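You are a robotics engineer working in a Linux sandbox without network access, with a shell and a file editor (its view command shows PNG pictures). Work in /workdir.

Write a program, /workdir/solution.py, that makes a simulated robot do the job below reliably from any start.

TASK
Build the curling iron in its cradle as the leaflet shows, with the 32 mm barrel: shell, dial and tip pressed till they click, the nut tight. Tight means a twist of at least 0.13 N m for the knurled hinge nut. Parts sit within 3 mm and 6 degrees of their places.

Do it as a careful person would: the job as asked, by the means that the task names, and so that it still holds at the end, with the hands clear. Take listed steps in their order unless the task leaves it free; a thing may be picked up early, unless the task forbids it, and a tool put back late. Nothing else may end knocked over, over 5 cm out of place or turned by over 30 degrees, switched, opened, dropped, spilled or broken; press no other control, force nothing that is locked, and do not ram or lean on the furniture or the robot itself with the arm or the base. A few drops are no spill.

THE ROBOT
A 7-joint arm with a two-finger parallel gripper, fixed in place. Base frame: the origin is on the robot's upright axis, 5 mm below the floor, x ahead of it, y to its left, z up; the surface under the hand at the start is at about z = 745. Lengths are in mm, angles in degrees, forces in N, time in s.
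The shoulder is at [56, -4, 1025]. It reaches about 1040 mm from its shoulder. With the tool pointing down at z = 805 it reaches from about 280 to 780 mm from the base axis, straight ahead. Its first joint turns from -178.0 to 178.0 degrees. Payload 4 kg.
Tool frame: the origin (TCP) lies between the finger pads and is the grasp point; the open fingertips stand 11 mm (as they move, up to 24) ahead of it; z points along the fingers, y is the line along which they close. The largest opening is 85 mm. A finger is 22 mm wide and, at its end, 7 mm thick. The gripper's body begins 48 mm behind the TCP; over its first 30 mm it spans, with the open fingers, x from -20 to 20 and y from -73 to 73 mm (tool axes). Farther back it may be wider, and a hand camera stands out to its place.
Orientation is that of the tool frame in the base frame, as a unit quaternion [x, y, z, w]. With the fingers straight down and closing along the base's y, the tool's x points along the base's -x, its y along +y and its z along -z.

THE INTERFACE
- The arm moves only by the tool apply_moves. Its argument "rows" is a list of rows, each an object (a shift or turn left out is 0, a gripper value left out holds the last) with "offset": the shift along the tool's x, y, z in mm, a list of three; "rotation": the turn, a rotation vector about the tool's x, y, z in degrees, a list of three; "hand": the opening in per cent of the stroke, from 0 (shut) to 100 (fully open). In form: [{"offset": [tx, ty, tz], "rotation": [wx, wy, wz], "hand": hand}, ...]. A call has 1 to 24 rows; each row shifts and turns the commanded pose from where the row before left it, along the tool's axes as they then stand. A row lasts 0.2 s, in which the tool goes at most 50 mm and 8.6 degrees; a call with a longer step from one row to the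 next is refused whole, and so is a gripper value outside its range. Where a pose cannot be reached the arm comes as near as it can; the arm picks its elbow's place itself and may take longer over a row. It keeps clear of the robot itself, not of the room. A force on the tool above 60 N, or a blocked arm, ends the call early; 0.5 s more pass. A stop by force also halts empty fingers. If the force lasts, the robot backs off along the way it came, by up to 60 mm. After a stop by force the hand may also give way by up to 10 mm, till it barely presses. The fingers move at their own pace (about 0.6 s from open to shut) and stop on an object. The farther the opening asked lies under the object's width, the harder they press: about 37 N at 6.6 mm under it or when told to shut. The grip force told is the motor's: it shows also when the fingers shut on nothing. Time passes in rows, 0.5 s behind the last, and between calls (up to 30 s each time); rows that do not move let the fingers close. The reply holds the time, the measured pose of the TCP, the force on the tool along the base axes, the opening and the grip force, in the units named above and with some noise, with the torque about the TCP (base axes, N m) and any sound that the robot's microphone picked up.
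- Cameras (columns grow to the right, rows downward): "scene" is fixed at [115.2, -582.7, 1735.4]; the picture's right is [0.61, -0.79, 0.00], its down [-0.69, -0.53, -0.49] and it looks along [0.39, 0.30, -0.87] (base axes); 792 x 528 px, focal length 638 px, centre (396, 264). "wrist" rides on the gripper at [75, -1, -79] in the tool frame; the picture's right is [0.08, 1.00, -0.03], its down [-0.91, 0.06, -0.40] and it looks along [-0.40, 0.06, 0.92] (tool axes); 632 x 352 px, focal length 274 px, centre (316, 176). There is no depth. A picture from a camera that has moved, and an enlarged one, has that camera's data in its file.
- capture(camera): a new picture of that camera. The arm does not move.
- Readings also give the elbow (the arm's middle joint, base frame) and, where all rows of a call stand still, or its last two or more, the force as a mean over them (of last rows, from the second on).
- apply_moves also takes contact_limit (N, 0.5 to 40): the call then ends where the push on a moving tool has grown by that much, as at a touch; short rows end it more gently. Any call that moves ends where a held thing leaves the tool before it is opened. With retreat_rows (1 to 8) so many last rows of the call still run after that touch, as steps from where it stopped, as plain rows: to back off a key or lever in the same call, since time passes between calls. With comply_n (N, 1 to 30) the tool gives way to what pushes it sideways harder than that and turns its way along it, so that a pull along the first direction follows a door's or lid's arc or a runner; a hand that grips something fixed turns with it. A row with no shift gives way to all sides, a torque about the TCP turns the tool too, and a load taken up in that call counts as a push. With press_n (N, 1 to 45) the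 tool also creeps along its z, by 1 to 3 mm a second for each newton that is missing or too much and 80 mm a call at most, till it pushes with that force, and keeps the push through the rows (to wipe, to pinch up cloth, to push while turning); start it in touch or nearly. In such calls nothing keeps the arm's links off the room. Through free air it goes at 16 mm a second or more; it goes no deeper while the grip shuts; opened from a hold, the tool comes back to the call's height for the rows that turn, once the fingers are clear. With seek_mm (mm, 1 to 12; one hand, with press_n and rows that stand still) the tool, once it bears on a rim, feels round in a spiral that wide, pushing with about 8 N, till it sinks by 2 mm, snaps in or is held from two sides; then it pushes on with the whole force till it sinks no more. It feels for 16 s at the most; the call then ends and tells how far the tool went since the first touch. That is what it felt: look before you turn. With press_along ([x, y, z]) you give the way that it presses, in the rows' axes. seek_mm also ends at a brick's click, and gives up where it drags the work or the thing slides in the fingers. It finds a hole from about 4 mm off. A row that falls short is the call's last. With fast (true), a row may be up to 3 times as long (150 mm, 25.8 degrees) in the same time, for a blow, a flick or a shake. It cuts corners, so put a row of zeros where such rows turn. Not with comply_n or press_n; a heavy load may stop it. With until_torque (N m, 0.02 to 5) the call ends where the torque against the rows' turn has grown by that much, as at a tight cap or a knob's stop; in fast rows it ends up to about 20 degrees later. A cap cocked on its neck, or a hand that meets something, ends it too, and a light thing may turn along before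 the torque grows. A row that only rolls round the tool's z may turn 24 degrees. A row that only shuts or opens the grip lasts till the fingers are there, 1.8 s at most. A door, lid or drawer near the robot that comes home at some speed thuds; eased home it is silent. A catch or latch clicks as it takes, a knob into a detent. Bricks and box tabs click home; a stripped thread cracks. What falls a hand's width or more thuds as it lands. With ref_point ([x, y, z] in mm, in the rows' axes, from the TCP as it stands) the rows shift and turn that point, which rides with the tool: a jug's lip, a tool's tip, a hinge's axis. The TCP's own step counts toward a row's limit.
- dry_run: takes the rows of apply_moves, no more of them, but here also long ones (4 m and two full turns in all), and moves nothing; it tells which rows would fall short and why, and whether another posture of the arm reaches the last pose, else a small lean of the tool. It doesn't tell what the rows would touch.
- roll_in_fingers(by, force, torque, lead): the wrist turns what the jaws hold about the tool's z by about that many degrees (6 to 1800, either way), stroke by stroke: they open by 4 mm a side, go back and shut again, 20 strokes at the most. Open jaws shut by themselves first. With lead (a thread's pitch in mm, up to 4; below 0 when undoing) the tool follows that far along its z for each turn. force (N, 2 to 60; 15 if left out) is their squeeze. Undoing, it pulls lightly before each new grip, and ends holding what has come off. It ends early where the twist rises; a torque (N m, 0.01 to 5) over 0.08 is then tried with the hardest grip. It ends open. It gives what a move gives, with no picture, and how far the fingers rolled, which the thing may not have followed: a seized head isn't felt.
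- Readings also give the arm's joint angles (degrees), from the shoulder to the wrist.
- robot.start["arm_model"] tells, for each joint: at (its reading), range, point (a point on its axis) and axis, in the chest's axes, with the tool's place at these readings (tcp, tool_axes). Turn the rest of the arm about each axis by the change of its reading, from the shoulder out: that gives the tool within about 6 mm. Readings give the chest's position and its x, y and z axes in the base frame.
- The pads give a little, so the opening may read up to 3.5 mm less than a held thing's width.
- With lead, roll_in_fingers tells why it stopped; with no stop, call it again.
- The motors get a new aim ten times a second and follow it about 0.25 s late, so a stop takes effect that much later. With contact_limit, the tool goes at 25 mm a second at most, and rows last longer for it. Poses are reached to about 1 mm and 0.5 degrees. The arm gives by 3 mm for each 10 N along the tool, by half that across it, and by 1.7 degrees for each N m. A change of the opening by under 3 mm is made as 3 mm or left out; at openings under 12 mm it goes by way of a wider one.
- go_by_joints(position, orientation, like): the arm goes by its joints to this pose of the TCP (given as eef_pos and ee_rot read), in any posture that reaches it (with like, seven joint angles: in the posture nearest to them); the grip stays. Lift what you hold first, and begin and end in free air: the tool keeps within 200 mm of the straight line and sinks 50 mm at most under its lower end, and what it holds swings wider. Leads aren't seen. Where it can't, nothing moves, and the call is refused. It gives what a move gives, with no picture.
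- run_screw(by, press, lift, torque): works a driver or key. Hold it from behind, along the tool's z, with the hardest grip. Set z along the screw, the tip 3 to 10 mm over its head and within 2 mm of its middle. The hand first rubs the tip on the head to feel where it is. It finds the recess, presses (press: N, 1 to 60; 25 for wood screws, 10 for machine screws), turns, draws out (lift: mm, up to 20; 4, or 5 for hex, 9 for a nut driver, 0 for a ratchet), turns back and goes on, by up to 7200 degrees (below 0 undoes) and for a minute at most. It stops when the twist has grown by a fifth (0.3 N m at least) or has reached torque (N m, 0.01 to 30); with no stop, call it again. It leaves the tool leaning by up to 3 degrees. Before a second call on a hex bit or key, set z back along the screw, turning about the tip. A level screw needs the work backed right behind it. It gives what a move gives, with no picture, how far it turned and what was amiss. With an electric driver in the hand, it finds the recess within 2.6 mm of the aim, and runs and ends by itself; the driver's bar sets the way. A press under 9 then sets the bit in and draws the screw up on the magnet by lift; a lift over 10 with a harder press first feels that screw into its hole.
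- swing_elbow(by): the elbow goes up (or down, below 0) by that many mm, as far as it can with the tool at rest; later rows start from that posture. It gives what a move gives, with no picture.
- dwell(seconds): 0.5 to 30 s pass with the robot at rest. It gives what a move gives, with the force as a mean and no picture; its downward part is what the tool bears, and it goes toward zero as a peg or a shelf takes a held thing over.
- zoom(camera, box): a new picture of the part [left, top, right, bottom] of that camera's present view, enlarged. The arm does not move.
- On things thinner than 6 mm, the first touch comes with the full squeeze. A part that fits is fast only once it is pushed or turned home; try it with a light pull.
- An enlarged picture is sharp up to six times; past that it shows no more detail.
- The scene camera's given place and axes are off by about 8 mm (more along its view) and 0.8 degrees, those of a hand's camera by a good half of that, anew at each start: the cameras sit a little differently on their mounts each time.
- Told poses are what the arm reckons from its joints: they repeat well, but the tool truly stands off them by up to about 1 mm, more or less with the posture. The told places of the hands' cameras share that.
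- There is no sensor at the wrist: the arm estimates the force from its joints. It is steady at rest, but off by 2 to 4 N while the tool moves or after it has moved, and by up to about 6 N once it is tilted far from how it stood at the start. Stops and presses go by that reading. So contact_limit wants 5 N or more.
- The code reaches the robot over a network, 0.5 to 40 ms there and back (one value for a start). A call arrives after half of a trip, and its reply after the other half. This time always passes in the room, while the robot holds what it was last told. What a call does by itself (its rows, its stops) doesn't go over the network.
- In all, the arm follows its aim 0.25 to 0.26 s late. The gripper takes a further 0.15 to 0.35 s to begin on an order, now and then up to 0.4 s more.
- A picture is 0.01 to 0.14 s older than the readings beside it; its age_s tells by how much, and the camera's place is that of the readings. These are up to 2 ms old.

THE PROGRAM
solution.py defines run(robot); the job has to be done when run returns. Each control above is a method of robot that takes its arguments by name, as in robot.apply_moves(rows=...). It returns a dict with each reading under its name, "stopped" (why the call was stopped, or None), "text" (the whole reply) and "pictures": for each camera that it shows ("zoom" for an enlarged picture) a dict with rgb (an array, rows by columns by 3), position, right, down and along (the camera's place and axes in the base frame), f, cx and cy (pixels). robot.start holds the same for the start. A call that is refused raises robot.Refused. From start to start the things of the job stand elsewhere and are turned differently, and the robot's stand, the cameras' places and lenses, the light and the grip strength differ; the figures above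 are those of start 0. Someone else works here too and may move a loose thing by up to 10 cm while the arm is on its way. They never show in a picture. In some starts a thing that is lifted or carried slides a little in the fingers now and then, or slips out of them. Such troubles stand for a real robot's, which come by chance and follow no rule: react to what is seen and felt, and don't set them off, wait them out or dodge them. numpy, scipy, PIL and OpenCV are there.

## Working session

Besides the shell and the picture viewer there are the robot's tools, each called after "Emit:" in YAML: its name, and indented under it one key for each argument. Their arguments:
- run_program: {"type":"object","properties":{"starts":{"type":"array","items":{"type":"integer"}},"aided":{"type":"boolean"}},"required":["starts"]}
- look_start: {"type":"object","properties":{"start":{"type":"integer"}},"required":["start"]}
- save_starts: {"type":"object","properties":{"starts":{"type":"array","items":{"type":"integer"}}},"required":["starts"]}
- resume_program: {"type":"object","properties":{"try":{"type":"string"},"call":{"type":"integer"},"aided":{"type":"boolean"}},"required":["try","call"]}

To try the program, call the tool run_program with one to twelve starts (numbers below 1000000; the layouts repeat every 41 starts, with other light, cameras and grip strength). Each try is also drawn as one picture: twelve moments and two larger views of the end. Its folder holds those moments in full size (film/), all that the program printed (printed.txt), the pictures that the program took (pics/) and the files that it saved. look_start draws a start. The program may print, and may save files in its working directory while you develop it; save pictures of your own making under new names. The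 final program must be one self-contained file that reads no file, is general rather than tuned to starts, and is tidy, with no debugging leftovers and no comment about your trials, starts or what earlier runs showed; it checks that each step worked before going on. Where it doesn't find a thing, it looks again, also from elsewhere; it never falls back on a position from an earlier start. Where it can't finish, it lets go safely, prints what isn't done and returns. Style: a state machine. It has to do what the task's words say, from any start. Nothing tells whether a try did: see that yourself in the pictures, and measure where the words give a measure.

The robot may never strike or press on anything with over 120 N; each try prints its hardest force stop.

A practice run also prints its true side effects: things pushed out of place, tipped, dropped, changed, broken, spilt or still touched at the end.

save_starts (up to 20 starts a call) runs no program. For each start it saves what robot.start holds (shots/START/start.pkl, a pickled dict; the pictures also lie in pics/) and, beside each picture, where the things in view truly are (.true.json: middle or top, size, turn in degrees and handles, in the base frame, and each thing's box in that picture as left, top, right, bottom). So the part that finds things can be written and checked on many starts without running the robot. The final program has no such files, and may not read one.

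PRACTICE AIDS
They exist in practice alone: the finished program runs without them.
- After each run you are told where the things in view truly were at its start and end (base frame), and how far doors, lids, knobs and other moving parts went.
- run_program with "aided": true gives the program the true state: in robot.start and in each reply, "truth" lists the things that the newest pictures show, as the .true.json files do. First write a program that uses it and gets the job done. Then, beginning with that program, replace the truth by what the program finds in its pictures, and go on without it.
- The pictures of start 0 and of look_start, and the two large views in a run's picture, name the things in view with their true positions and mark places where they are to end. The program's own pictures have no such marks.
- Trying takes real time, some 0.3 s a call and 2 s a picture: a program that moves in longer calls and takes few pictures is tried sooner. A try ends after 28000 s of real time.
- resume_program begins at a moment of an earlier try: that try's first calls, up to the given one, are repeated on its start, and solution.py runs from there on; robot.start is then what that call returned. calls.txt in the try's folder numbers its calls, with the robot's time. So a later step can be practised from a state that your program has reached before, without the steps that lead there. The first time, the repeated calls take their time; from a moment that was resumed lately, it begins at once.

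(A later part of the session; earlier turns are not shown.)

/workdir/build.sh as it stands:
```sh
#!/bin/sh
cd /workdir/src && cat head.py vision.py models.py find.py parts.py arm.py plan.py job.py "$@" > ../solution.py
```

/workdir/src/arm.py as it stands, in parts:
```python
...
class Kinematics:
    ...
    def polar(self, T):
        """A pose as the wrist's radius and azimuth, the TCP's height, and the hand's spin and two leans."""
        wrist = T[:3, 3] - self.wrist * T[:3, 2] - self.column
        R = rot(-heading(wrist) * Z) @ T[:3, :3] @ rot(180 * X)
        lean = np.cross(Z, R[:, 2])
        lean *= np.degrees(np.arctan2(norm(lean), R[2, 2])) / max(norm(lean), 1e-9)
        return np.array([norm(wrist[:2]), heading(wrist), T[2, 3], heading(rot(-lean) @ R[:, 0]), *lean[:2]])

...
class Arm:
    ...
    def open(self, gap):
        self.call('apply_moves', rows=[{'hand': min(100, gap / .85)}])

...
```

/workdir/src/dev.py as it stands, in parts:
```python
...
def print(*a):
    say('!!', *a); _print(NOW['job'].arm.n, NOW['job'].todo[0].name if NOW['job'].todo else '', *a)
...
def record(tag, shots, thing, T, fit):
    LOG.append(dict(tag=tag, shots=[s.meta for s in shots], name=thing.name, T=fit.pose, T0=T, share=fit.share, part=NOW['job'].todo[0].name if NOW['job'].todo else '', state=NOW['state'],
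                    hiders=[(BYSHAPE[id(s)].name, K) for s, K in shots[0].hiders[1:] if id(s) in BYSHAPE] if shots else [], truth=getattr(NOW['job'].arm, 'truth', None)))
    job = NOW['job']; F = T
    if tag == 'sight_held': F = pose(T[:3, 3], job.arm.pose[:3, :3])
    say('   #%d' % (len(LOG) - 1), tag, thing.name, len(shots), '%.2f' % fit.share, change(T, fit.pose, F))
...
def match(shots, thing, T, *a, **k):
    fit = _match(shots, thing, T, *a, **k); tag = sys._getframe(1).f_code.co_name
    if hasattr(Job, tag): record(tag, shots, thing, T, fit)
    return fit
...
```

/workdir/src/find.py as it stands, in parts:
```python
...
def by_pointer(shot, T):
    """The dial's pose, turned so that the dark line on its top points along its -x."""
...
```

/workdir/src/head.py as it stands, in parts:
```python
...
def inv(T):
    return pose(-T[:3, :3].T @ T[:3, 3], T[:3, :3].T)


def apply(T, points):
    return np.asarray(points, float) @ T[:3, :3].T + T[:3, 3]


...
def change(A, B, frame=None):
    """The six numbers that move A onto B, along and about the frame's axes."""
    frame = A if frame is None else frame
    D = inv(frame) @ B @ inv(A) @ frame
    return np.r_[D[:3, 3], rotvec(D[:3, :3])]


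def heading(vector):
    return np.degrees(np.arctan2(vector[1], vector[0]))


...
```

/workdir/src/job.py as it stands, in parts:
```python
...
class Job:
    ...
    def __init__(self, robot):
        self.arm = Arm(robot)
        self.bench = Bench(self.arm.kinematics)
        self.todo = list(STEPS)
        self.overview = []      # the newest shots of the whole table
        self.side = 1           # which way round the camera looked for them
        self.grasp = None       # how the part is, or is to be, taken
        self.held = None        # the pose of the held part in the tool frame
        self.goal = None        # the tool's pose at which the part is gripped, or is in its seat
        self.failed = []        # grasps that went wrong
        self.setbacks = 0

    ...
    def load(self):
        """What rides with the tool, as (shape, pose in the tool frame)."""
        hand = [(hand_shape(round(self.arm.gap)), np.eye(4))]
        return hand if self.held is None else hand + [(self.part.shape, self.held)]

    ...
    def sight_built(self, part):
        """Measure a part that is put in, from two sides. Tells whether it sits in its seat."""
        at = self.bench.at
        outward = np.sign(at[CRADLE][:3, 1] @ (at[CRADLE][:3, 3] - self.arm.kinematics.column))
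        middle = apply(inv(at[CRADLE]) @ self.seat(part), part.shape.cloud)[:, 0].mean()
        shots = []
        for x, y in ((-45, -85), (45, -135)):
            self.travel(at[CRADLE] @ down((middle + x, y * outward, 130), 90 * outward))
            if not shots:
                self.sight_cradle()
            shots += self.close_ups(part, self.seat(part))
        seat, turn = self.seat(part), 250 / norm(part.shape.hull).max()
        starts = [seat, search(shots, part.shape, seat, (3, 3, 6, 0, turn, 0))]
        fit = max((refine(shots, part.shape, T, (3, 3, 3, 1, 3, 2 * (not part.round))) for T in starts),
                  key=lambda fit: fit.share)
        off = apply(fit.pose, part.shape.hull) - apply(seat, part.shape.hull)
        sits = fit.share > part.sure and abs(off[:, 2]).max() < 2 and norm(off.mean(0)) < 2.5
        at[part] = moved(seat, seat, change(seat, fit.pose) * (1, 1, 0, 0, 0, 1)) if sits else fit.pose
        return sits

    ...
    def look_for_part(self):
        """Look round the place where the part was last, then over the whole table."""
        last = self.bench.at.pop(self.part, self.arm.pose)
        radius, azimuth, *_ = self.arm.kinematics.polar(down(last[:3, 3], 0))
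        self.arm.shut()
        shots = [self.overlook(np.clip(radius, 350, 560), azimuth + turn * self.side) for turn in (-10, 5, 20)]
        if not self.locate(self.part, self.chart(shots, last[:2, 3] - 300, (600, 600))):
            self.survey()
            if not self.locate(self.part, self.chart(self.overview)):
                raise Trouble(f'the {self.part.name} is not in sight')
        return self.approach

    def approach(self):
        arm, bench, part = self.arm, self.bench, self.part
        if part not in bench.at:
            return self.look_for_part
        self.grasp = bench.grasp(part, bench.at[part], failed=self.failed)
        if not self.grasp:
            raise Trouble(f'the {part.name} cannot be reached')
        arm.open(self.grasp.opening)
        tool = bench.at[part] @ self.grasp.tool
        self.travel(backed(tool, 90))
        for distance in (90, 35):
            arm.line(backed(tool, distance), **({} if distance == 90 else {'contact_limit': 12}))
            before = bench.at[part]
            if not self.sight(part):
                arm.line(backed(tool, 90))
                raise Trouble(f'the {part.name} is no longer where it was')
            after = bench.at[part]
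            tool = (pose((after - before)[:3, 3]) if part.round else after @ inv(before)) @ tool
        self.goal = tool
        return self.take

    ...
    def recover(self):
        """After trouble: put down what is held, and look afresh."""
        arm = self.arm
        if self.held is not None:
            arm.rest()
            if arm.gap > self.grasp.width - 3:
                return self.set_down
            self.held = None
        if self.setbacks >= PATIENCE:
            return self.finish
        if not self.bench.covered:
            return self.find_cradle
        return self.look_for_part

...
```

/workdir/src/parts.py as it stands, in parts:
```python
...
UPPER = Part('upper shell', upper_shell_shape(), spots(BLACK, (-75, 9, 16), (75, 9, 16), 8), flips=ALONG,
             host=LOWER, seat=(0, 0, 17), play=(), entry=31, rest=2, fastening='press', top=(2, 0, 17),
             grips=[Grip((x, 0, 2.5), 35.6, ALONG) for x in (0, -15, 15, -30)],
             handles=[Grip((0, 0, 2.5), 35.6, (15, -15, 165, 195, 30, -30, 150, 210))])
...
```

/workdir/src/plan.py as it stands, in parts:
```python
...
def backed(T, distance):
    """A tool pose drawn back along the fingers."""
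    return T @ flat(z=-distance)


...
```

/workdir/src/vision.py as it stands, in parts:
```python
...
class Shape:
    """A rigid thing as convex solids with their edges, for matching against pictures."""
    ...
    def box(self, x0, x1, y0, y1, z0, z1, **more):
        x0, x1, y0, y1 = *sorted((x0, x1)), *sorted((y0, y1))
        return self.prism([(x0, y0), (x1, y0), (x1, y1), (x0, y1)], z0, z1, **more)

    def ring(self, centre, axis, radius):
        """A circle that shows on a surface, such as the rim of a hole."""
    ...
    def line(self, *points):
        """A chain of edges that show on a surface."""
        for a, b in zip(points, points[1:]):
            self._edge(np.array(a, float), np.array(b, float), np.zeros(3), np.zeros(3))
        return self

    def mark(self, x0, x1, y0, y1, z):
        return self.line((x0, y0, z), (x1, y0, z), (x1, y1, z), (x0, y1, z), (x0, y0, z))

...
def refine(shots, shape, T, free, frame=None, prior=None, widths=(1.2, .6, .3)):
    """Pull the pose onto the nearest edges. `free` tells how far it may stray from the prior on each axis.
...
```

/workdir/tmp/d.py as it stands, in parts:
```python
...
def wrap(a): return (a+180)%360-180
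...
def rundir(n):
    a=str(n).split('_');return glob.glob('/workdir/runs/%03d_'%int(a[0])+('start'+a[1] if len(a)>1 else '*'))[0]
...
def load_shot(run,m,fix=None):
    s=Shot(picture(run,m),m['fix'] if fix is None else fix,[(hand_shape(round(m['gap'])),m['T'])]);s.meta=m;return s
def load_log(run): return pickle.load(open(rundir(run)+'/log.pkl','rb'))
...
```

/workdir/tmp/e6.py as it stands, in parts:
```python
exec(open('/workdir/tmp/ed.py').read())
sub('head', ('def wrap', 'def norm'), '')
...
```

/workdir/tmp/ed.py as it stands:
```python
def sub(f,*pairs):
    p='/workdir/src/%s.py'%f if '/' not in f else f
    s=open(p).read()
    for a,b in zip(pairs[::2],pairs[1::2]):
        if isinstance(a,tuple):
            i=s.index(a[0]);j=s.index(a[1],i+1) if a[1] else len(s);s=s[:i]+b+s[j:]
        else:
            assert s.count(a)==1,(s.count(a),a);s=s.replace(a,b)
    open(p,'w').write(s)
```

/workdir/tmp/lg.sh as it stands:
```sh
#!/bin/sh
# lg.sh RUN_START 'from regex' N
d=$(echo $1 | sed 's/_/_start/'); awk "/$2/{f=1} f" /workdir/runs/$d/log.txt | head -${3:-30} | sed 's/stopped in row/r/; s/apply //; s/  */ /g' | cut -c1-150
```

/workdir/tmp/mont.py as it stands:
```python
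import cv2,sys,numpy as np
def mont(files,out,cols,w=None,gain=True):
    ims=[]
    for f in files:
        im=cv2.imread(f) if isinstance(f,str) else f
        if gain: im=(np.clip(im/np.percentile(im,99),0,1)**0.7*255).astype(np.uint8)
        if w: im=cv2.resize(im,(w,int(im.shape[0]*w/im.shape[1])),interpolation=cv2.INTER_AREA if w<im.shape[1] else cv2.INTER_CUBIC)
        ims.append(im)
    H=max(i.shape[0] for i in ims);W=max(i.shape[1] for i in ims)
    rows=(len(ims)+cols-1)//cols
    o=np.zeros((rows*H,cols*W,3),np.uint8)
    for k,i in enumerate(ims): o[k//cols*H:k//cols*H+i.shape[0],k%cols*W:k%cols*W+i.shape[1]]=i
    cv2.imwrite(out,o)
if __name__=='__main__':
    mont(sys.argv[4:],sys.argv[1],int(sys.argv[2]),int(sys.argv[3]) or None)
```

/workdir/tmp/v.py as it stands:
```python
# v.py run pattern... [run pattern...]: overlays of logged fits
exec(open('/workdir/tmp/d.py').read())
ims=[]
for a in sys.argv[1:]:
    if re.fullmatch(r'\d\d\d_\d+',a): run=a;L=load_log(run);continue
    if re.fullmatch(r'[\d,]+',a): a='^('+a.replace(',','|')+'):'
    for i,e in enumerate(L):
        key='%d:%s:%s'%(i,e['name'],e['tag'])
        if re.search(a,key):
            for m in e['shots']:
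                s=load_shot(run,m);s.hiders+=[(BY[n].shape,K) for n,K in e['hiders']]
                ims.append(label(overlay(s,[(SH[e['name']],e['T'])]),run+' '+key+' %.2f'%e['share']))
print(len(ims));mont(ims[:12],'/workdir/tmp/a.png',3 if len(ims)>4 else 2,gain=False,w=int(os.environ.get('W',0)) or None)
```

```bash
cd /workdir && cat > tmp/e8.py <<'E'
exec(open('/workdir/tmp/ed.py').read())
sub('job', "((-45, -85), (45, -135))", "((-50, -62), (50, -12))",
"        self.failed = []        # grasps", "        self.last_seen = self.arm.pose      # where to begin looking for a part that is gone\n        self.failed = []        # grasps",
"        last = self.bench.at.pop(self.part, self.arm.pose)\n", "        last = self.last_seen\n",
"                arm.line(backed(tool, 90))\n", "                self.last_seen = bench.at.pop(part)\n                arm.line(backed(tool, 90))\n",
"            self.held = None\n        if self.setbacks", "            self.held, self.last_seen = None, arm.pose @ self.held\n        if self.setbacks",
"            return self.find_cradle\n        return self.look_for_part", "            return self.find_cradle\n        return self.approach")
E
python3 tmp/e8.py; ./build.sh dev.py; grep -n -B6 -A6 'no longer' runs/030_start2/log.txt | head -30 | cut -c1-140; grep -h 'sight_held' runs/030_start3/log.txt | sed 's/sight_held//; s/  */ /g'
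```

```text
74-   #42 sight_cradle cradle 1 0.99 [-0.33  0.35  0.    0.    0.    0.02]
75-   #43 sight_built board 2 0.98 [0.51 0.77 0.47 0.07 0.08 0.15]
76-   #44 sight_built board 2 0.98 [0.52 0.77 0.44 0.07 0.06 0.16]
77-256 t316 cpu27 APPROACH swivel 
78-   #45 sight swivel 1 0.94 [-0.79  0.    0.1   0.    0.    0.2 ]
79-   #46 sight swivel 1 0.54 [-2.87 -0.88 -0.    0.   -0.    6.25]
80:!! approach: the swivel is no longer where it was
81-266 t330 cpu27 RECOVER swivel 
82-266 t330 cpu27 LOOK_FOR_PART swivel 
83-   #47 locate swivel 1 0.88 [-0.2   0.45  0.03  0.   -0.    0.03]
84-279 t344 cpu28 APPROACH swivel 
85-   #48 sight swivel 1 0.94 [-0.17  0.73  0.09  0.    0.   -0.14]
86-   #49 sight swivel 1 0.94 [ 0.08 -0.17  0.09  0.    0.    0.23]
--
186-550 t652 cpu36 LOOK_FOR_PART upper shell 
187-   #101 locate upper shell 2 0.50 [  0.69  -0.76  -0.01  -0.     0.   179.95]
188-   #102 locate upper shell 1 0.51 [  -0.87    0.72    0.      0.     -0.   -179.92]
189-   #103 locate upper shell 1 0.61 [-2.56 -0.41  0.   -0.    0.   -0.01]
190-570 t671 cpu37 APPROACH upper shell 
191-   #104 sight upper shell 3 0.61 [-3.33  2.89  0.    0.   -0.   -0.08]
192:!! approach: the upper shell is no longer where it was
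193-578 t679 cpu37 RECOVER upper shell 
194-578 t679 cpu37 FINISH upper shell 
195-!! Not done: upper shell, dial, clamp, nut, tip
 #17 lower shell 3 0.99 [ 0.82 0.21 0.03 -0. -0.23 -0.06]
 #18 lower shell 3 0.99 [ 0.87 0.21 -0.02 0. -0.18 -0.06]
 #19 lower shell 3 0.99 [-0.05 -0.03 -0.02 0. 0.12 0.01]
 #20 lower shell 3 0.99 [-0.07 -0.03 0.02 -0. 0.11 0.01]
 #27 32 mm barrel 3 1.00 [ 0.75 0.22 0.01 -0. -0.24 0.15]
 #28 32 mm barrel 3 1.00 [ 0.65 0.22 0.11 0. -0.28 0.15]
 #29 32 mm barrel 3 1.00 [-0.04 0. 0. 0. -0.04 0.01]
 #30 32 mm barrel 3 1.00 [-0.08 -0. 0.05 0. -0.05 0.01]
 #38 board 2 0.99 [ 0.66 0.21 -0. -0. 0.01 -0.01]
 #39 board 2 0.99 [ 0.57 0.21 0.13 -0. -0.08 -0.01]
 #40 board 2 0.99 [ 0.23 -0.02 -0. 0. -0.01 0. ]
 #41 board 2 0.99 [ 0.21 -0.02 0.01 -0. -0.03 0.01]
 #49 swivel 2 0.95 [ 0.68 0.13 -0. -0. -0. -0.11]
 #50 swivel 2 0.99 [-0.05 0.12 0.28 -0. -1.99 -0.15]
 #51 swivel 2 0.97 [-0.04 0.06 0. -0. -0. -0.07]
 #52 swivel 2 1.00 [-0.4 0.04 -0.13 -0. -1.52 -0.06]
 #63 button 1 0.99 [ 0.39 0.27 -0. -0. 0. -0. ]
 #64 button 1 1.00 [ 0.07 0.25 1.04 0. 2.86 -0. ]
 #65 button 1 0.99 [ 0.01 -0.09 -0. -0. 0. -0. ]
 #66 button 1 0.96 [ 0.15 -0. 0.13 -0. 1.57 0. ]
 #80 upper shell 3 1.00 [0.34 0.11 0. 0. 0. 0.06]
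 #81 upper shell 3 0.88 [ 1.03 -0.19 2.19 -0.02 2.3 0.35]
 #82 upper shell 3 0.94 [-0.01 0.04 -0. 0. 0. -0.06]
 #83 upper shell 3 0.96 [ 0.36 0.22 -0.7 0. 0.89 0.14]
 #90 dial 1 0.98 [ 0.74 0.17 0. 0. -0. 0. ]
 #91 dial 1 0.98 [ 0.89 0.17 0.21 -0. 3.87 0. ]
 #92 dial 1 0.97 [ 0.03 -0.01 0. 0. 0. -0. ]
 #93 dial 1 0.99 [-0.12 -0.07 0.62 0. 3.84 -0. ]
 #101 clamp 3 0.94 [ 0.47 0.01 -0.01 -0.12 -0.08 -0.24]
 #102 clamp 3 0.94 [ 0.14 0.5 0.04 -1.25 -0.75 -0.09]
 #103 clamp 3 0.94 [ 0.17 -0.02 -0.29 -0.28 0.07 -0.2 ]
 #104 clamp 3 0.93 [ 0.06 0.24 -0.57 -1.12 -0.16 -0.15]
 #107 clamp 3 0.92 [ 0.11 -0.02 -0.31 -0.18 0.16 -0.09]
 #108 clamp 3 0.92 [-0.07 0.17 -0.25 -0.64 0.02 -0. ]
 #114 nut 1 0.99 [ 0.49 0.18 0. -0. 0. 0. ]
 #115 nut 1 0.99 [ 0.08 0.2 0.13 -0. -2.66 0. ]
 #116 nut 1 0.99 [-0.01 0.02 0. -0. 0. 0. ]
 #117 nut 1 1.00 [ 0.33 0.03 -0.23 -0. 0.75 0. ]
```

Emit:
run_program:
  starts: [14,2,13,3]
  aided: true

```text
start 14: the program ran to its end; ended at 956 s after 675 calls; force stops 0; side effects: none; picture: runs/031_start14/film.png
truly, at the start (base frame, mm): lower handle shell middle [537.0, -378.0, 763.0], turned -85.0 degrees; medium barrel middle [494.0, 256.0, 755.0], turned 84.0 degrees; control board middle [286.0, -389.0, 756.0], turned -150.0 degrees; cord swivel middle [443.0, -406.0, 747.0], turned 39.0 degrees; power button middle [388.0, 424.0, 748.0], turned -167.0 degrees; iron clamp middle [385.0, -132.0, 752.0], turned 91.0 degrees; upper handle shell middle [301.0, -514.0, 747.0], turned -167.0 degrees; heat dial middle [355.0, -403.0, 745.0], turned 147.0 degrees; knurled hinge nut middle [413.0, 93.0, 745.0], turned 130.0 degrees; cool tip middle [398.0, 364.0, 754.0], turned 175.0 degrees; leaflet middle [785.0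, -172.0, 871.0], turned -102.0 degrees
truly, at the end (base frame, mm): lower handle shell middle [507.0, -147.0, 780.0], turned -97.0 degrees; medium barrel middle [524.0, -4.0, 773.0], turned -163.0 degrees; cord swivel middle [496.0, -245.0, 772.0], turned -97.0 degrees; power button middle [503.0, -190.0, 785.0], turned -85.0 degrees; iron clamp middle [498.0, -79.0, 782.0], turned -97.0 degrees; upper handle shell middle [506.0, -161.0, 781.0], turned -97.0 degrees; heat dial middle [510.0, -130.0, 797.0], turned -94.0 degrees; knurled hinge nut middle [518.0, -59.0, 801.0], turned -146.0 degrees; cool tip middle [536.0, 95.0, 773.0], turned -96.0 degrees; leaflet middle [785.0, -172.0, 871.0], turned -102.0 degrees
675  The curling iron is built.
cpu 36

start 2: the program ran to its end; ended at 759 s after 635 calls; force stops 0; side effects: none; picture: runs/031_start2/film.png
truly, at the start (base frame, mm): lower handle shell middle [357.0, -253.0, 763.0], turned -27.0 degrees; medium barrel middle [485.0, 352.0, 755.0], turned 91.0 degrees; control board middle [376.0, -341.0, 756.0], turned -44.0 degrees; cord swivel middle [512.0, -389.0, 747.0], turned -114.0 degrees; power button middle [462.0, 499.0, 748.0], turned -158.0 degrees; iron clamp middle [307.0, 35.0, 752.0], turned -85.0 degrees; upper handle shell middle [376.0, -559.0, 747.0], turned -157.0 degrees; heat dial middle [439.0, 143.0, 745.0], turned -97.0 degrees; knurled hinge nut middle [588.0, -192.0, 745.0], turned -18.0 degrees; cool tip middle [348.0, 448.0, 754.0], turned -143.0 degrees
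truly, at the end (base frame, mm): lower handle shell middle [526.0, -83.0, 780.0], turned -93.0 degrees; medium barrel middle [534.0, 61.0, 773.0], turned -94.0 degrees; control board middle [525.0, -95.0, 781.0], turned -93.0 degrees; cord swivel middle [521.0, -182.0, 772.0], turned -93.0 degrees; power button middle [523.0, -126.0, 785.0], turned -74.0 degrees; iron clamp middle [307.0, 35.0, 752.0], turned -85.0 degrees; upper handle shell middle [526.0, -97.0, 781.0], turned -93.0 degrees; heat dial middle [439.0, 143.0, 745.0], turned -97.0 degrees; knurled hinge nut middle [588.0, -192.0, 745.0], turned -18.0 degrees; cool tip middle [348.0, 448.0, 754.0], turned -143.0 degrees; leaflet middle [758.0, -151.0, 871.0], turned -82.0 degrees
464 upper shell check: the upper shell does not sit as it should
548 upper shell check: the upper shell does not sit as it should
634 upper shell check: the upper shell does not sit as it should
635 upper shell Not done: upper shell, dial, clamp, nut, tip
cpu 37

start 13: the program ran to its end; ended at 1030 s after 742 calls; force stops 0; side effects: none; picture: runs/031_start13/film.png
truly, at the start (base frame, mm): lower handle shell middle [633.0, -328.0, 768.0], turned 108.0 degrees; medium barrel middle [481.0, 297.0, 760.0], turned 92.0 degrees; control board middle [493.0, -420.0, 761.0], turned -99.0 degrees; cord swivel middle [410.0, -252.0, 752.0], turned 65.0 degrees; power button middle [391.0, 455.0, 753.0], turned 41.0 degrees; iron clamp middle [366.0, -20.0, 757.0], turned -60.0 degrees; upper handle shell middle [497.0, -542.0, 752.0], turned 180.0 degrees; heat dial middle [347.0, 187.0, 750.0], turned -146.0 degrees; knurled hinge nut middle [773.0, -424.0, 750.0], turned -66.0 degrees;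 cool tip middle [336.0, 288.0, 759.0], turned -158.0 degrees
truly, at the end (base frame, mm): lower handle shell middle [544.0, -103.0, 785.0], turned -86.0 degrees; medium barrel middle [534.0, 41.0, 778.0], turned -171.0 degrees; cord swivel middle [552.0, -202.0, 777.0], turned -85.0 degrees; power button middle [549.0, -147.0, 790.0], turned 137.0 degrees; iron clamp middle [523.0, -38.0, 787.0], turned -86.0 degrees; upper handle shell middle [545.0, -117.0, 786.0], turned -86.0 degrees; heat dial middle [544.0, -87.0, 802.0], turned -87.0 degrees; knurled hinge nut middle [538.0, -15.0, 806.0], turned 32.0 degrees; cool tip middle [526.0, 140.0, 778.0], turned -83.0 degrees; leaflet middle [723.0, 38.0, 876.0], turned -86.0 degrees
415 upper shell approach: the upper shell is no longer where it was
742  The curling iron is built.
cpu 38

start 3: the program ran to its end; ended at 900 s after 653 calls; force stops 0; side effects: none; picture: runs/031_start3/film.png
truly, at the start (base frame, mm): lower handle shell middle [355.0, -708.0, 757.0], turned -11.0 degrees; medium barrel middle [636.0, -7.0, 749.0], turned 49.0 degrees; control board middle [318.0, -511.0, 750.0], turned -2.0 degrees; cord swivel middle [415.0, -104.0, 741.0], turned -51.0 degrees; power button middle [136.0, -463.0, 742.0], turned 93.0 degrees; iron clamp middle [290.0, -321.0, 746.0], turned -112.0 degrees; upper handle shell middle [463.0, -563.0, 741.0], turned -149.0 degrees; heat dial middle [274.0, -211.0, 739.0], turned -101.0 degrees; knurled hinge nut middle [235.0, -502.0, 739.0], turned -24.0 degrees; cool tip middle [577.0, 169.0, 748.0], turned 156.0 degrees
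truly, at the end (base frame, mm): lower handle shell middle [457.0, -375.0, 774.0], turned -123.0 degrees; medium barrel middle [536.0, -254.0, 766.0], turned 154.0 degrees; cord swivel middle [403.0, -459.0, 766.0], turned -123.0 degrees; power button middle [434.0, -413.0, 778.0], turned 150.0 degrees; iron clamp middle [479.0, -310.0, 776.0], turned -124.0 degrees; upper handle shell middle [449.0, -387.0, 775.0], turned -123.0 degrees; heat dial middle [466.0, -362.0, 790.0], turned -128.0 degrees; knurled hinge nut middle [505.0, -301.0, 795.0], turned 34.0 degrees; cool tip middle [591.0, -169.0, 766.0], turned -37.0 degrees
653  The curling iron is built.
cpu 38
```

```bash
cd /workdir; cat > tmp/sb.py <<'E'
# sb.py RUN: table of sight_built results per part, and tap counts
import sys,glob,re,collections
import numpy as np
B=collections.defaultdict(list);N=collections.defaultdict(list)
for d in sorted(sum((glob.glob('/workdir/runs/%s_*'%r) for r in sys.argv[1].split(',')),[])):
    s=d.split('start')[1];L=open(d+'/log.txt').read().split('\n');i=0;state=None
    for i,l in enumerate(L):
        m=re.match(r'\d+ t\d+ cpu\d+ ([A-Z_]+) ([a-z0-9 ]*?)( polar.*)?\s*$',l)
        if m:
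            state,part=m[1],m[2]
            if state=='INSERT': N[part].append([s,0,0,0])
        m=re.match(r'\s+\d+ apply (\d+) err',l)
        if m and state=='INSERT' and m[1]=='6': N[part][-1][1]+=1
        if m and state in('PRESS','INSERT') and 'snap' in l: N[part][-1][2]=int(m[1])
        if m and state=='TWIST': N[part][-1][2]+=1
        if m and state=='CHECK' and m[1]=='6': N[part][-1][3]+=1
        m=re.match(r'\s+#\d+ sight_built (.*?) (\d) ([\d.]+) \[(.*)\]',l)
        if m and 'sight_built' in L[i-1]:
            p=re.match(r'\s+#\d+ sight_built (.*?) (\d) ([\d.]+) \[(.*)\]',L[i-1]);m=max(p,m,key=lambda q:float(q[3]))
            B[part+'/'+m[1] if part!=m[1] else part].append((s,float(m[3]),*map(float,m[4].split())))
np.set_printoptions(precision=1,suppress=True,linewidth=200)
for p,v in N.items(): print(p,' '.join('%s:%d%s%s'%(s,a,'/%d'%b if b else '','+%dP'%c if c else '') for s,a,b,c in v))
for p,v in B.items():
    a=np.array([x[1:] for x in v]);med=np.median(a[:,1:],0)
    print(p,'min %.2f'%a[:,0].min(),'med',med,'sd',1.48*np.median(abs(a[:,1:]-med),0),*['\n    %s %.2f %s'%(x[0],x[1],np.array(x[2:])) for x in v if (abs(np.array(x[2:])-med)>(1.3,1.3,1,2,2,2)).any()])
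E
python3 tmp/sb.py 031 | sed 's/  */ /g'; tmp/lg.sh 031_2 'INSERT upper' 42
```

```text
lower shell 13:1 14:1 2:1 3:1
32 mm barrel 13:2 14:3 2:2 3:2
board 13:1 14:1 2:1 3:1
swivel 13:2+1P 14:1+1P 2:2+1P 3:3+1P
button 13:1/14+1P 14:1/9+1P 2:1/9 3:1/5
upper shell 13:2/30 14:3/30 2:2/30+2P 2:2+2P 2:2+2P 3:2/20
dial 13:1/30 14:1/30 3:1/12
clamp 13:1 14:1 3:1
nut 13:1 14:1 3:1
tip 13:1/10+1P 14:1/10 3:1/6
lower shell min 0.86 med [ 0.2 0.4 0.2 0.6 -0.2 -0. ] sd [0.1 0.1 0.3 0.4 0.1 0.1]
32 mm barrel min 0.87 med [-0.3 -0.3 0.2 -0.1 0. 0.1] sd [0.2 1.2 0.1 0.6 0.1 0.1] 
 3 0.99 [ 1.5 -1. 0.1 0. -0. 0. ]
board min 0.90 med [ 0. 0. 0.3 0.1 0.1 -0.1] sd [0.3 0.1 0.2 0.1 0.1 0.1]
swivel min 0.96 med [-0.1 0. 0.6 0.3 3.5 -0.1] sd [0.2 0.8 1. 0.3 4.8 0.4] 
 13 0.99 [-0.1 -1.2 2. 0.1 9.2 -0.3] 
 13 0.98 [-0.1 -1.1 0.3 1. 0.6 -0.5] 
 14 0.96 [-0.1 0.9 0.9 0.4 6.7 0.2] 
 14 0.96 [-0.3 0.2 -0.1 -0.2 0.4 0.3] 
 2 0.97 [ 0.2 0.6 1.4 0.5 6.5 -0.1] 
 2 0.97 [0.5 0.5 0. 0.1 0.1 0.3] 
 3 1.00 [-0.5 -0.1 1.6 0.4 11.2 -0.1] 
 3 0.99 [-0.2 -0.3 -0.1 -0.5 0.2 -0. ]
button min 0.95 med [ 0.1 0.6 -0.1 0.1 -0.1 0. ] sd [0.5 0.1 0.2 0.1 0.5 0. ]
button/board min 0.85 med [ 0.3 -0. 0.4 0.4 0.1 0.5] sd [0.3 0.4 0. 0.2 0.1 0.2]
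button/swivel min 0.89 med [ 0. -0.1 0.5 -0.2 0.7 0.1] sd [0.4 0.2 1. 0.6 1.4 0.2] 
 13 0.99 [ 0.1 -0.7 1.7 -0. 11.2 0.2] 
 14 0.94 [-0.5 0.5 1.8 -0.6 9.3 -0.1]
upper shell min 0.90 med [0.5 0.4 1.7 0.3 0.9 0. ] sd [0.3 0.1 0.7 0.3 0.3 0.1] 
 13 0.94 [ 0.7 -0.4 0.6 -0.4 0.2 0.3] 
 14 0.91 [ 0.2 -0.1 0.5 -0.3 0.1 0.1]
dial min 0.98 med [ 0.1 -0. -0. 0.2 0.6 0. ] sd [0.3 0.2 0.1 0.2 0. 0. ]
clamp min 0.91 med [ 0.2 0.3 0.6 0.7 -0.3 -0.4] sd [0.1 1. 0.1 0.1 0. 0.5] 
 14 0.91 [ 0.2 1.3 0.6 3.1 -1. -0.8]
nut min 0.97 med [0.7 0. 0.7 1.1 1.4 0. ] sd [0.7 0. 0.7 0.7 0.7 0. ]
tip min 0.88 med [ 0.7 0.4 0.7 0. 1. -0.1] sd [0.5 0. 0.2 0. 0.7 0.4] 
 13 0.89 [ 1. -1.5 0.6 0.1 0.5 0.2] 
 14 0.89 [ 0.7 0.5 0.7 -0. 3.8 -0.1] 
 3 0.88 [-1.3 0.4 1.2 0. 1. -0.4]
tip/upper shell min 0.81 med [ 0.8 -0.5 0.6 -0.2 0.1 0.3] sd [0.3 0.2 0. 0.2 0.1 0.1]
tip/32 mm barrel min 0.99 med [ 1.4 -0.1 0.2 0.1 0.2 -0.1] sd [0.2 0.1 0. 0.1 0.2 0.2]
tip/clamp min 0.91 med [ 1.1 0.3 0.6 1. -0.4 -0.5] sd [0.2 0.2 0.4 0.5 0. 0.4]
412 t491 cpu31 INSERT upper shell 
 417 6 err [-0.14 -0.03 1.73] F [1.2, 1.1, 0.6] gap 36.0 
 418 6 err [-0.15 0.27 1.43] F [1.3, 1.2, 1.1] gap 36.0 r 4 
418 t501 cpu31 PRESS upper shell 
 419 12 err [0.15 0.39 1.33] F [1.1, 0.8, 1.7] gap 36.0 r 6 
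 420 20 err [0.15 0.39 1.33] F [1.1, 0.9, 1.9] gap 36.0 r 9 
 421 30 err [ 0.47 -0.1 0.43] F [0.3, 0.5, -0.1] gap 36.0 r 12 heard: snap
421 t508 cpu31 RELEASE upper shell 
425 t512 cpu31 CHECK upper shell 
 #85 sight_cradle cradle 1 0.99 [ 0.04 0.5 -0.35 0. 0. -0.05]
 #86 sight_built upper shell 4 0.95 [-0.12 0.46 2.39 0.09 0.93 0.04]
 #87 sight_built upper shell 4 0.91 [-0.24 0.49 2.96 0.17 1.29 0.06]
 439 6 err [ 2.18 -0.23 17.13] F [-0.2, -0.1, 2.0] gap 0.0 r 12 
 440 25 err [ 2.17 -0.13 17.03] F [-0.3, -0.6, 2.5] gap 0.0 r 10 
 #88 sight_cradle cradle 1 0.97 [-0.25 -0.22 0.28 -0. 0. 0.02]
 #89 sight_built upper shell 4 0.92 [0.37 0.59 1.28 0.88 0.76 0.04]
 #90 sight_built upper shell 4 0.88 [0.21 0.52 2.26 0.48 1.42 0.09]
 453 6 err [ 1.68 -0.45 17.13] F [-0.8, 1.0, 1.2] gap 0.0 r 12 
 454 40 err [ 2.08 -0.33 17.03] F [-2.2, 1.6, 5.4] gap 0.0 r 14 
 #91 sight_cradle cradle 1 0.96 [ 0.1 0.08 -0.38 0. 0. -0.01]
 #92 sight_built upper shell 4 0.91 [0.17 0.45 2.23 0.15 1.01 0.02]
 #93 sight_built upper shell 4 0.90 [0.12 0.46 2.78 0.11 1.41 0.04]
!! check: the upper shell does not sit as it should
464 t561 cpu33 RECOVER upper shell 
464 t561 cpu33 APPROACH upper shell 
 #94 sight upper shell 3 0.96 [ 0.27 -0.65 0.17 -0. -0. 0.06]
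 #95 sight upper shell 3 0.96 [-0.2 -0.37 0.08 -0. -0. 0.04]
476 t573 cpu33 TAKE upper shell polar [475. -12. 799. -80. 1. 0.] final True opening 50 width 35.6
 483 F [-1.57, 1.43, 0.33] gap 36.0 
 #96 sight_held upper shell 3 0.96 [-0.03 0.67 -0. -0. 0. -0.1 ]
 #97 sight_held upper shell 3 0.96 [ 0.4 0.67 0.16 -0. 1.17 0.07]
488 t582 cpu33 CARRY upper shell 
 #98 sight_held upper shell 3 0.95 [-0.01 0.05 -0. -0. 0. -0.03]
 #99 sight_held upper shell 3 0.96 [ 0.44 0.07 0.39 -0. 1.35 0.09]
 #100 sight_cradle cradle 1 0.97 [ 0.05 -0.9 -0.47 -0. 0. 0.04]
494 t584 cpu33 INSERT upper shell 
 500 6 err [0.14 0.16 4.24] F [-1.9, 0.2, 2.2] gap 36.0 
 501 6 err [ 0.27 -0.43 3.94] F [-2.1, -0.2, 0.6] gap 36.0 r 4 
 502 11 err [0.44 0.08 3.34] F [-2.0, -0.7, 0.7] gap 36.0 r 6 
502 t596 cpu33 PRESS upper shell 
 503 12 err [ 0.45 -0.12 3.34] F [-1.9, -0.6, 1.4] gap 36.0 r 6 
 504 20 err [ 0.46 -0.22 3.24] F [-1.3, 0.0, 2.4] gap 36.0 r 8 
```

View /workdir/runs/031_start3/film.png

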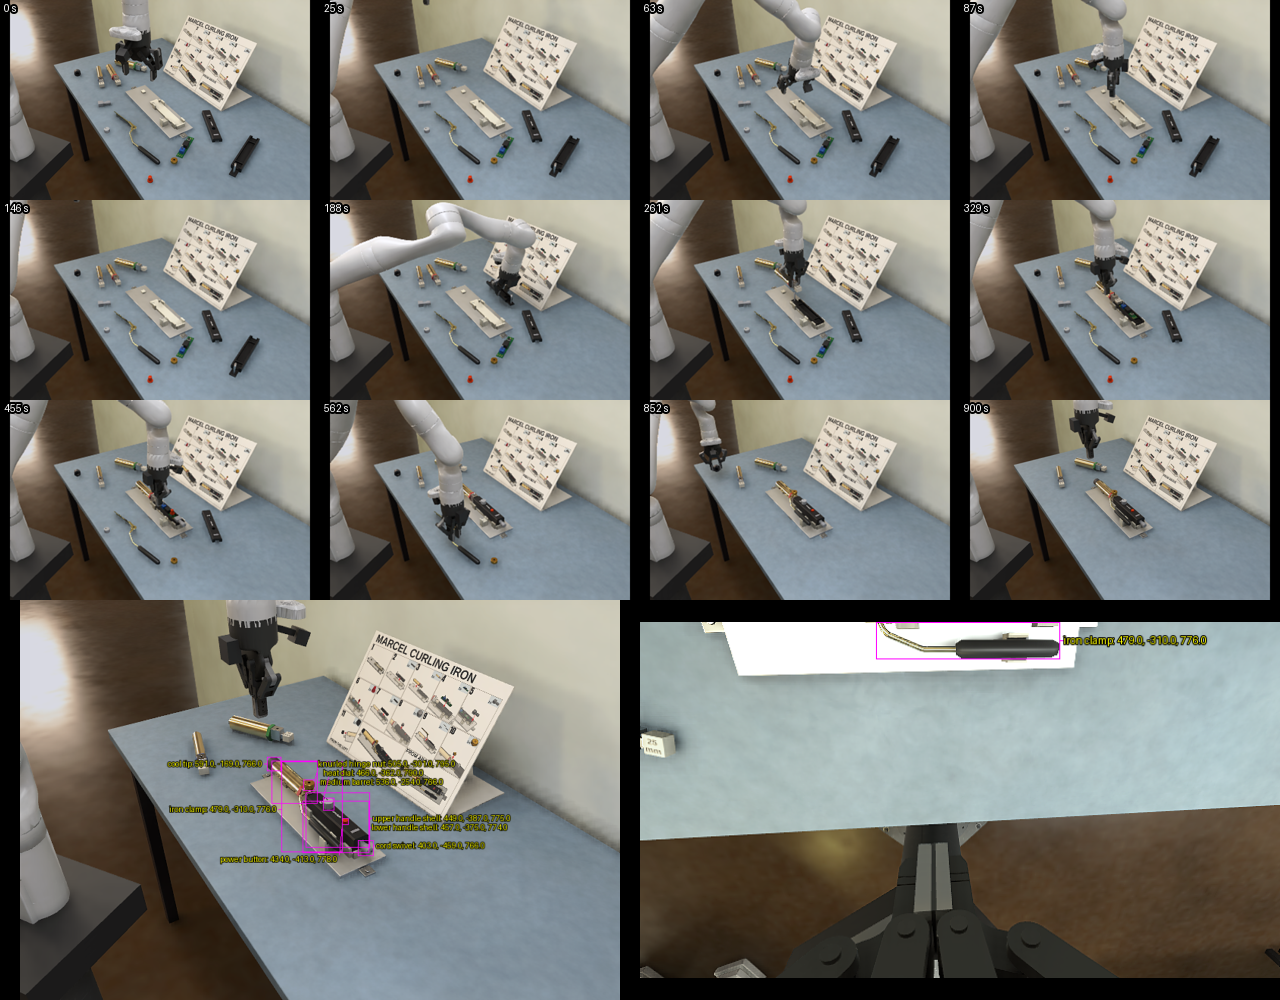

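```bash
cd /workdir && cat > tmp/q3.py <<'E'
exec(open('/workdir/tmp/d.py').read())
for run in sys.argv[1:]:
    L=load_log(run);S=pickle.load(open(rundir(run)+'/snaps.pkl','rb'));C=S[-1]['at']['cradle'];last={}
    for nm,key in (('swivel','tilt'),('dial','yaw')):
      out=[];last=None
      for i,e in enumerate(L):
        for t in e['truth'] or []:
            if nm in t['name'] and 'foot_top_z' in t:
                p=apply(inv(C),t['centre'])
                v=t.get('tilt',0) if key=='tilt' else round(wrap(t['yaw']-heading(C[:,0])))
                if abs(p[1])<10 and v!=last: out.append('%s/%s:%s'%(e['state'],e['part'],v));last=v
                if nm=='dial' and e['name']=='dial' and e['tag'] in('sight','sight_held','sight_built') and L[i+1]['tag']!=e['tag']:
                    out.append('[%s %s]'%(e['tag'],[round(wrap(heading(by_pointer(load_shot(run,m),e['T'])[:,0])-t['yaw']),1).item() for m in e['shots']]))
      print(run,nm,' '.join(out))
E
python3 tmp/q3.py 031_3 031_13 031_14; python3 tmp/v.py 031_3 'dial:sight_held' 031_2 86 031_3 'dial:sight_built'
```

```text
031_3 swivel carry/swivel:1 check/swivel:11 check/swivel:0 check/upper shell:5 check/nut:2
031_3 dial [sight [4.0]] carry/dial:-5 [sight_held [-0.4]] [sight_built [-1.5, 5.5]]
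031_13 swivel carry/swivel:1 check/swivel:9 check/swivel:0 check/button:11 check/button:0 check/upper shell:3 check/tip:2
031_13 dial [sight [3.0]] carry/dial:-2 [sight_held [-4.0]] check/dial:-1 [sight_built [0.4, 1.9]]
031_14 swivel carry/swivel:1 check/swivel:6 check/swivel:0 check/button:9 check/button:0 check/upper shell:4 check/nut:3
031_14 dial [sight [-1.5]] carry/dial:2 [sight_held [0.9]] check/dial:3 [sight_built [-0.5, 5.5]]
12
```

View /workdir/tmp/a.png

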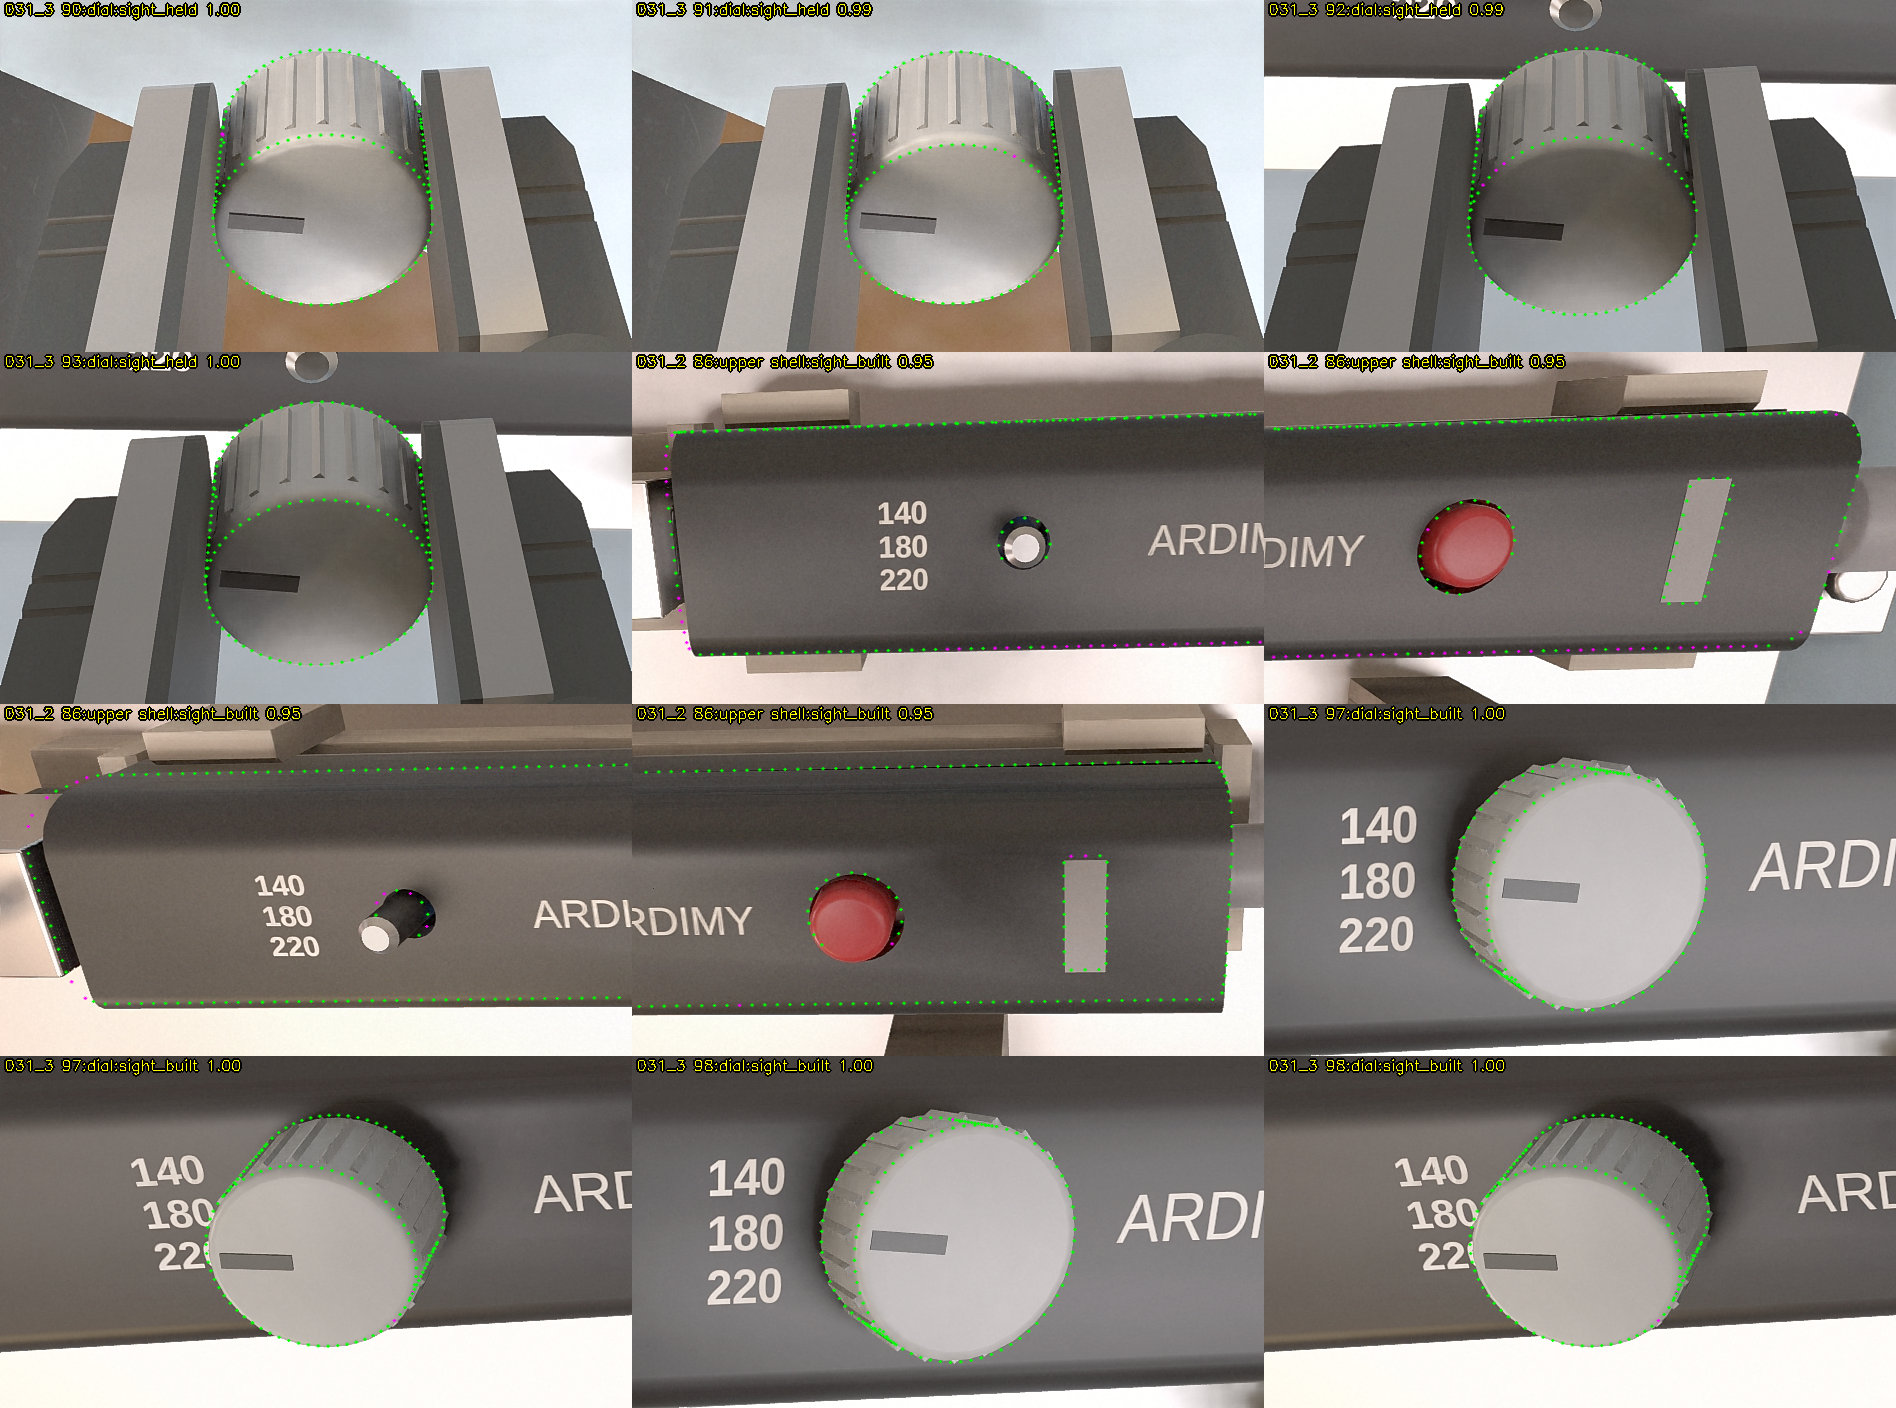

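```bash
cd /workdir && cat > tmp/q4.py <<'E'
exec(open('/workdir/tmp/d.py').read())
pieces=dict(label=Shape(.7).mark(61,67.2,-9.15,9.15,17.4),h1=Shape(.7).ring((-30,0,17),Z,4),h2=Shape(.7).ring((30,0,17),Z,7),
  e1=Shape(.7).line((-85.1,-9.9,17),(-85.1,9.9,17)),e2=Shape(.7).line((85.1,-9.9,17),(85.1,9.9,17)))
for p in pieces.values(): p.box(0,1,0,1,-50,-49,edges=False)
for run in ('031_2','031_3','031_13','031_14'):
    L=load_log(run)
    e=[e for e in L if e['name']=='upper shell' and e['tag']=='sight_built'][0]
    shots=[load_shot(run,m) for m in e['shots']]
    for s in shots: s.hiders+=[(BY[n].shape,K) for n,K in e['hiders']]
    print(run,[t['size'] for t in e['truth'] if 'upper' in t['name']],*['%s %.2f %s'%(n,f.share,change(e['T0'],f.pose)[:3]) for n,p in pieces.items() for f in [refine(shots,p,e['T0'],(3,3,3,0,0,0))]], '%.2f'%refine(shots,UPPER.shape,e['T0'],(3,3,0,0,0,1)).share)
E
python3 tmp/q4.py; tmp/lg.sh 031_13 'INSERT button' 22; tmp/lg.sh 031_13 'SCREW' 6;  tmp/lg.sh 031_3 'SCREW' 6
```

```text
031_2 [[170.0, 36.0, 17.0]] label 0.94 [0.16 0.38 0.83] h1 0.85 [ 0.43 -0.06  1.27] h2 0.94 [ 0.34 -0.01  1.35] e1 1.00 [ 0.29 -0.    0.97] e2 1.00 [ 0.18 -0.    0.91] 0.83
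031_3 [[170.0, 36.0, 17.0]] label 1.00 [-0.31  0.48  0.77] h1 0.98 [-0.15 -0.04  1.17] h2 0.99 [-0.2   0.32  1.  ] e1 1.00 [-0.09 -0.    1.21] e2 1.00 [-0.23  0.    0.76] 0.82
031_13 [[170.0, 36.0, 17.0]] label 1.00 [0.69 0.11 0.4 ] h1 1.00 [ 0.63 -0.21  0.48] h2 1.00 [ 0.74 -0.01  0.35] e1 0.98 [ 0.03 -0.   -0.  ] e2 1.00 [ 0.81 -0.    0.16] 0.90
031_14 [[170.0, 36.0, 17.0]] label 1.00 [0.16 0.39 0.39] h1 0.98 [0.13 0.1  0.32] h2 0.98 [0.23 0.31 0.44] e1 1.00 [-0.31  0.   -0.05] e2 0.93 [ 0.19 -0.    0.42] 0.86
346 t413 cpu29 INSERT button 
 349 6 err [0.14 0.5 7.36] F [-0.1, 1.9, 1.1] gap 11.5 r 7 
349 t416 cpu29 TWIST button 
 350 40 err [-0.39 0.13 6.86] F [0.5, 1.9, 4.2] gap 11.5 
 351 40 err [0.7 0.05 5.96] F [-0.1, 0.1, 4.7] gap 11.5 
 352 40 err [0.25 0.69 5.06] F [0.0, 0.5, 5.1] gap 11.5 
 353 40 err [-0.26 0.63 4.46] F [-0.1, 1.4, 7.1] gap 11.5 
 354 40 err [0.04 0.5 3.36] F [-1.4, 1.6, 8.7] gap 11.5 
 355 40 err [0.04 0.5 2.46] F [-0.7, 3.3, 11.0] gap 11.5 
 356 40 err [0.24 0.59 1.66] F [0.6, 2.0, 11.7] gap 11.5 
 357 40 err [0.07 1. 0.76] F [-1.3, 1.3, 14.3] gap 11.5 
 358 40 err [ 0.04 0.6 -0.34] F [0.6, 1.2, 12.9] gap 11.5 
 359 40 err [-0.35 0.73 -0.64] F [0.9, 2.1, 15.6] gap 11.5 
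 360 40 err [ 0.28 1.09 -0.74] F [1.2, 1.5, 17.5] gap 11.5 
 361 40 err [ 0.56 0.87 -0.74] F [-1.5, 2.9, 18.8] gap 11.5 
 362 40 err [ 0.59 1.16 -0.74] F [-0.8, 2.4, 22.7] gap 11.5 
 363 40 err [ 0.27 0.99 -0.74] F [0.0, 1.5, 23.5] gap 11.5 
363 t446 cpu29 RELEASE button 
367 t451 cpu29 CHECK button 
 #67 sight_cradle cradle 1 0.98 [-0.2 -0.05 -0.06 0. 0. 0.03]
 #68 sight_built button 2 0.95 [ 0.94 0.68 0.38 0.09 -0.49 0. ]
 #69 sight_built button 2 0.95 [ 0.94 0.68 0.38 0.1 -0.55 -0. ]
638 t748 cpu36 SCREW nut 
 639 roll_ err [ 0.52 -0.75 4.31] F [-1.23, 0.89, -0.06] gap 34.4 fingers rolled: 1020.0 | strokes: 6
 640 roll_ err [0.78 0.14 3.11] F [-0.52, 1.12, 0.94] gap 34.4 fingers rolled: 900.0 | strokes: 6
 641 roll_ err [ 0.36 -0.13 3.21] F [-0.38, 1.31, -0.33] gap 33.7 the twist at the wrist rose to the torque asked for fingers rolled: 252.0 | strokes:
 642 roll_ err [0.28 0.07 3.41] F [0.93, 0.85, 0.75] gap 34.7 the twist at the wrist rose to the torque asked for fingers rolled: 2.0 | strokes: 2
642 t934 cpu36 RELEASE nut 
563 t624 cpu36 SCREW nut 
 564 roll_ err [ 0.17 -0.34 4.26] F [-0.64, -1.98, 0.91] gap 34.3 fingers rolled: 1010.0 | strokes: 6
 565 roll_ err [ 1.42 -0.24 2.86] F [0.82, -3.3, 0.17] gap 34.3 fingers rolled: 900.0 | strokes: 6
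 566 roll_ err [ 0.97 -0.29 2.96] F [1.44, -2.7, 1.24] gap 33.6 the twist at the wrist rose to the torque asked for fingers rolled: 251.0 | strokes: 4
 567 roll_ err [1.79 0.84 3.16] F [0.4, -2.81, 3.32] gap 34.3 the twist at the wrist rose to the torque asked for fingers rolled: 12.0 | strokes: 2
 568 roll_ err [1.4 0.7 3.26] F [-0.18, -2.74, 1.49] gap 33.6 the twist at the wrist rose to the torque asked for fingers rolled: 2.0 | strokes: 2
```

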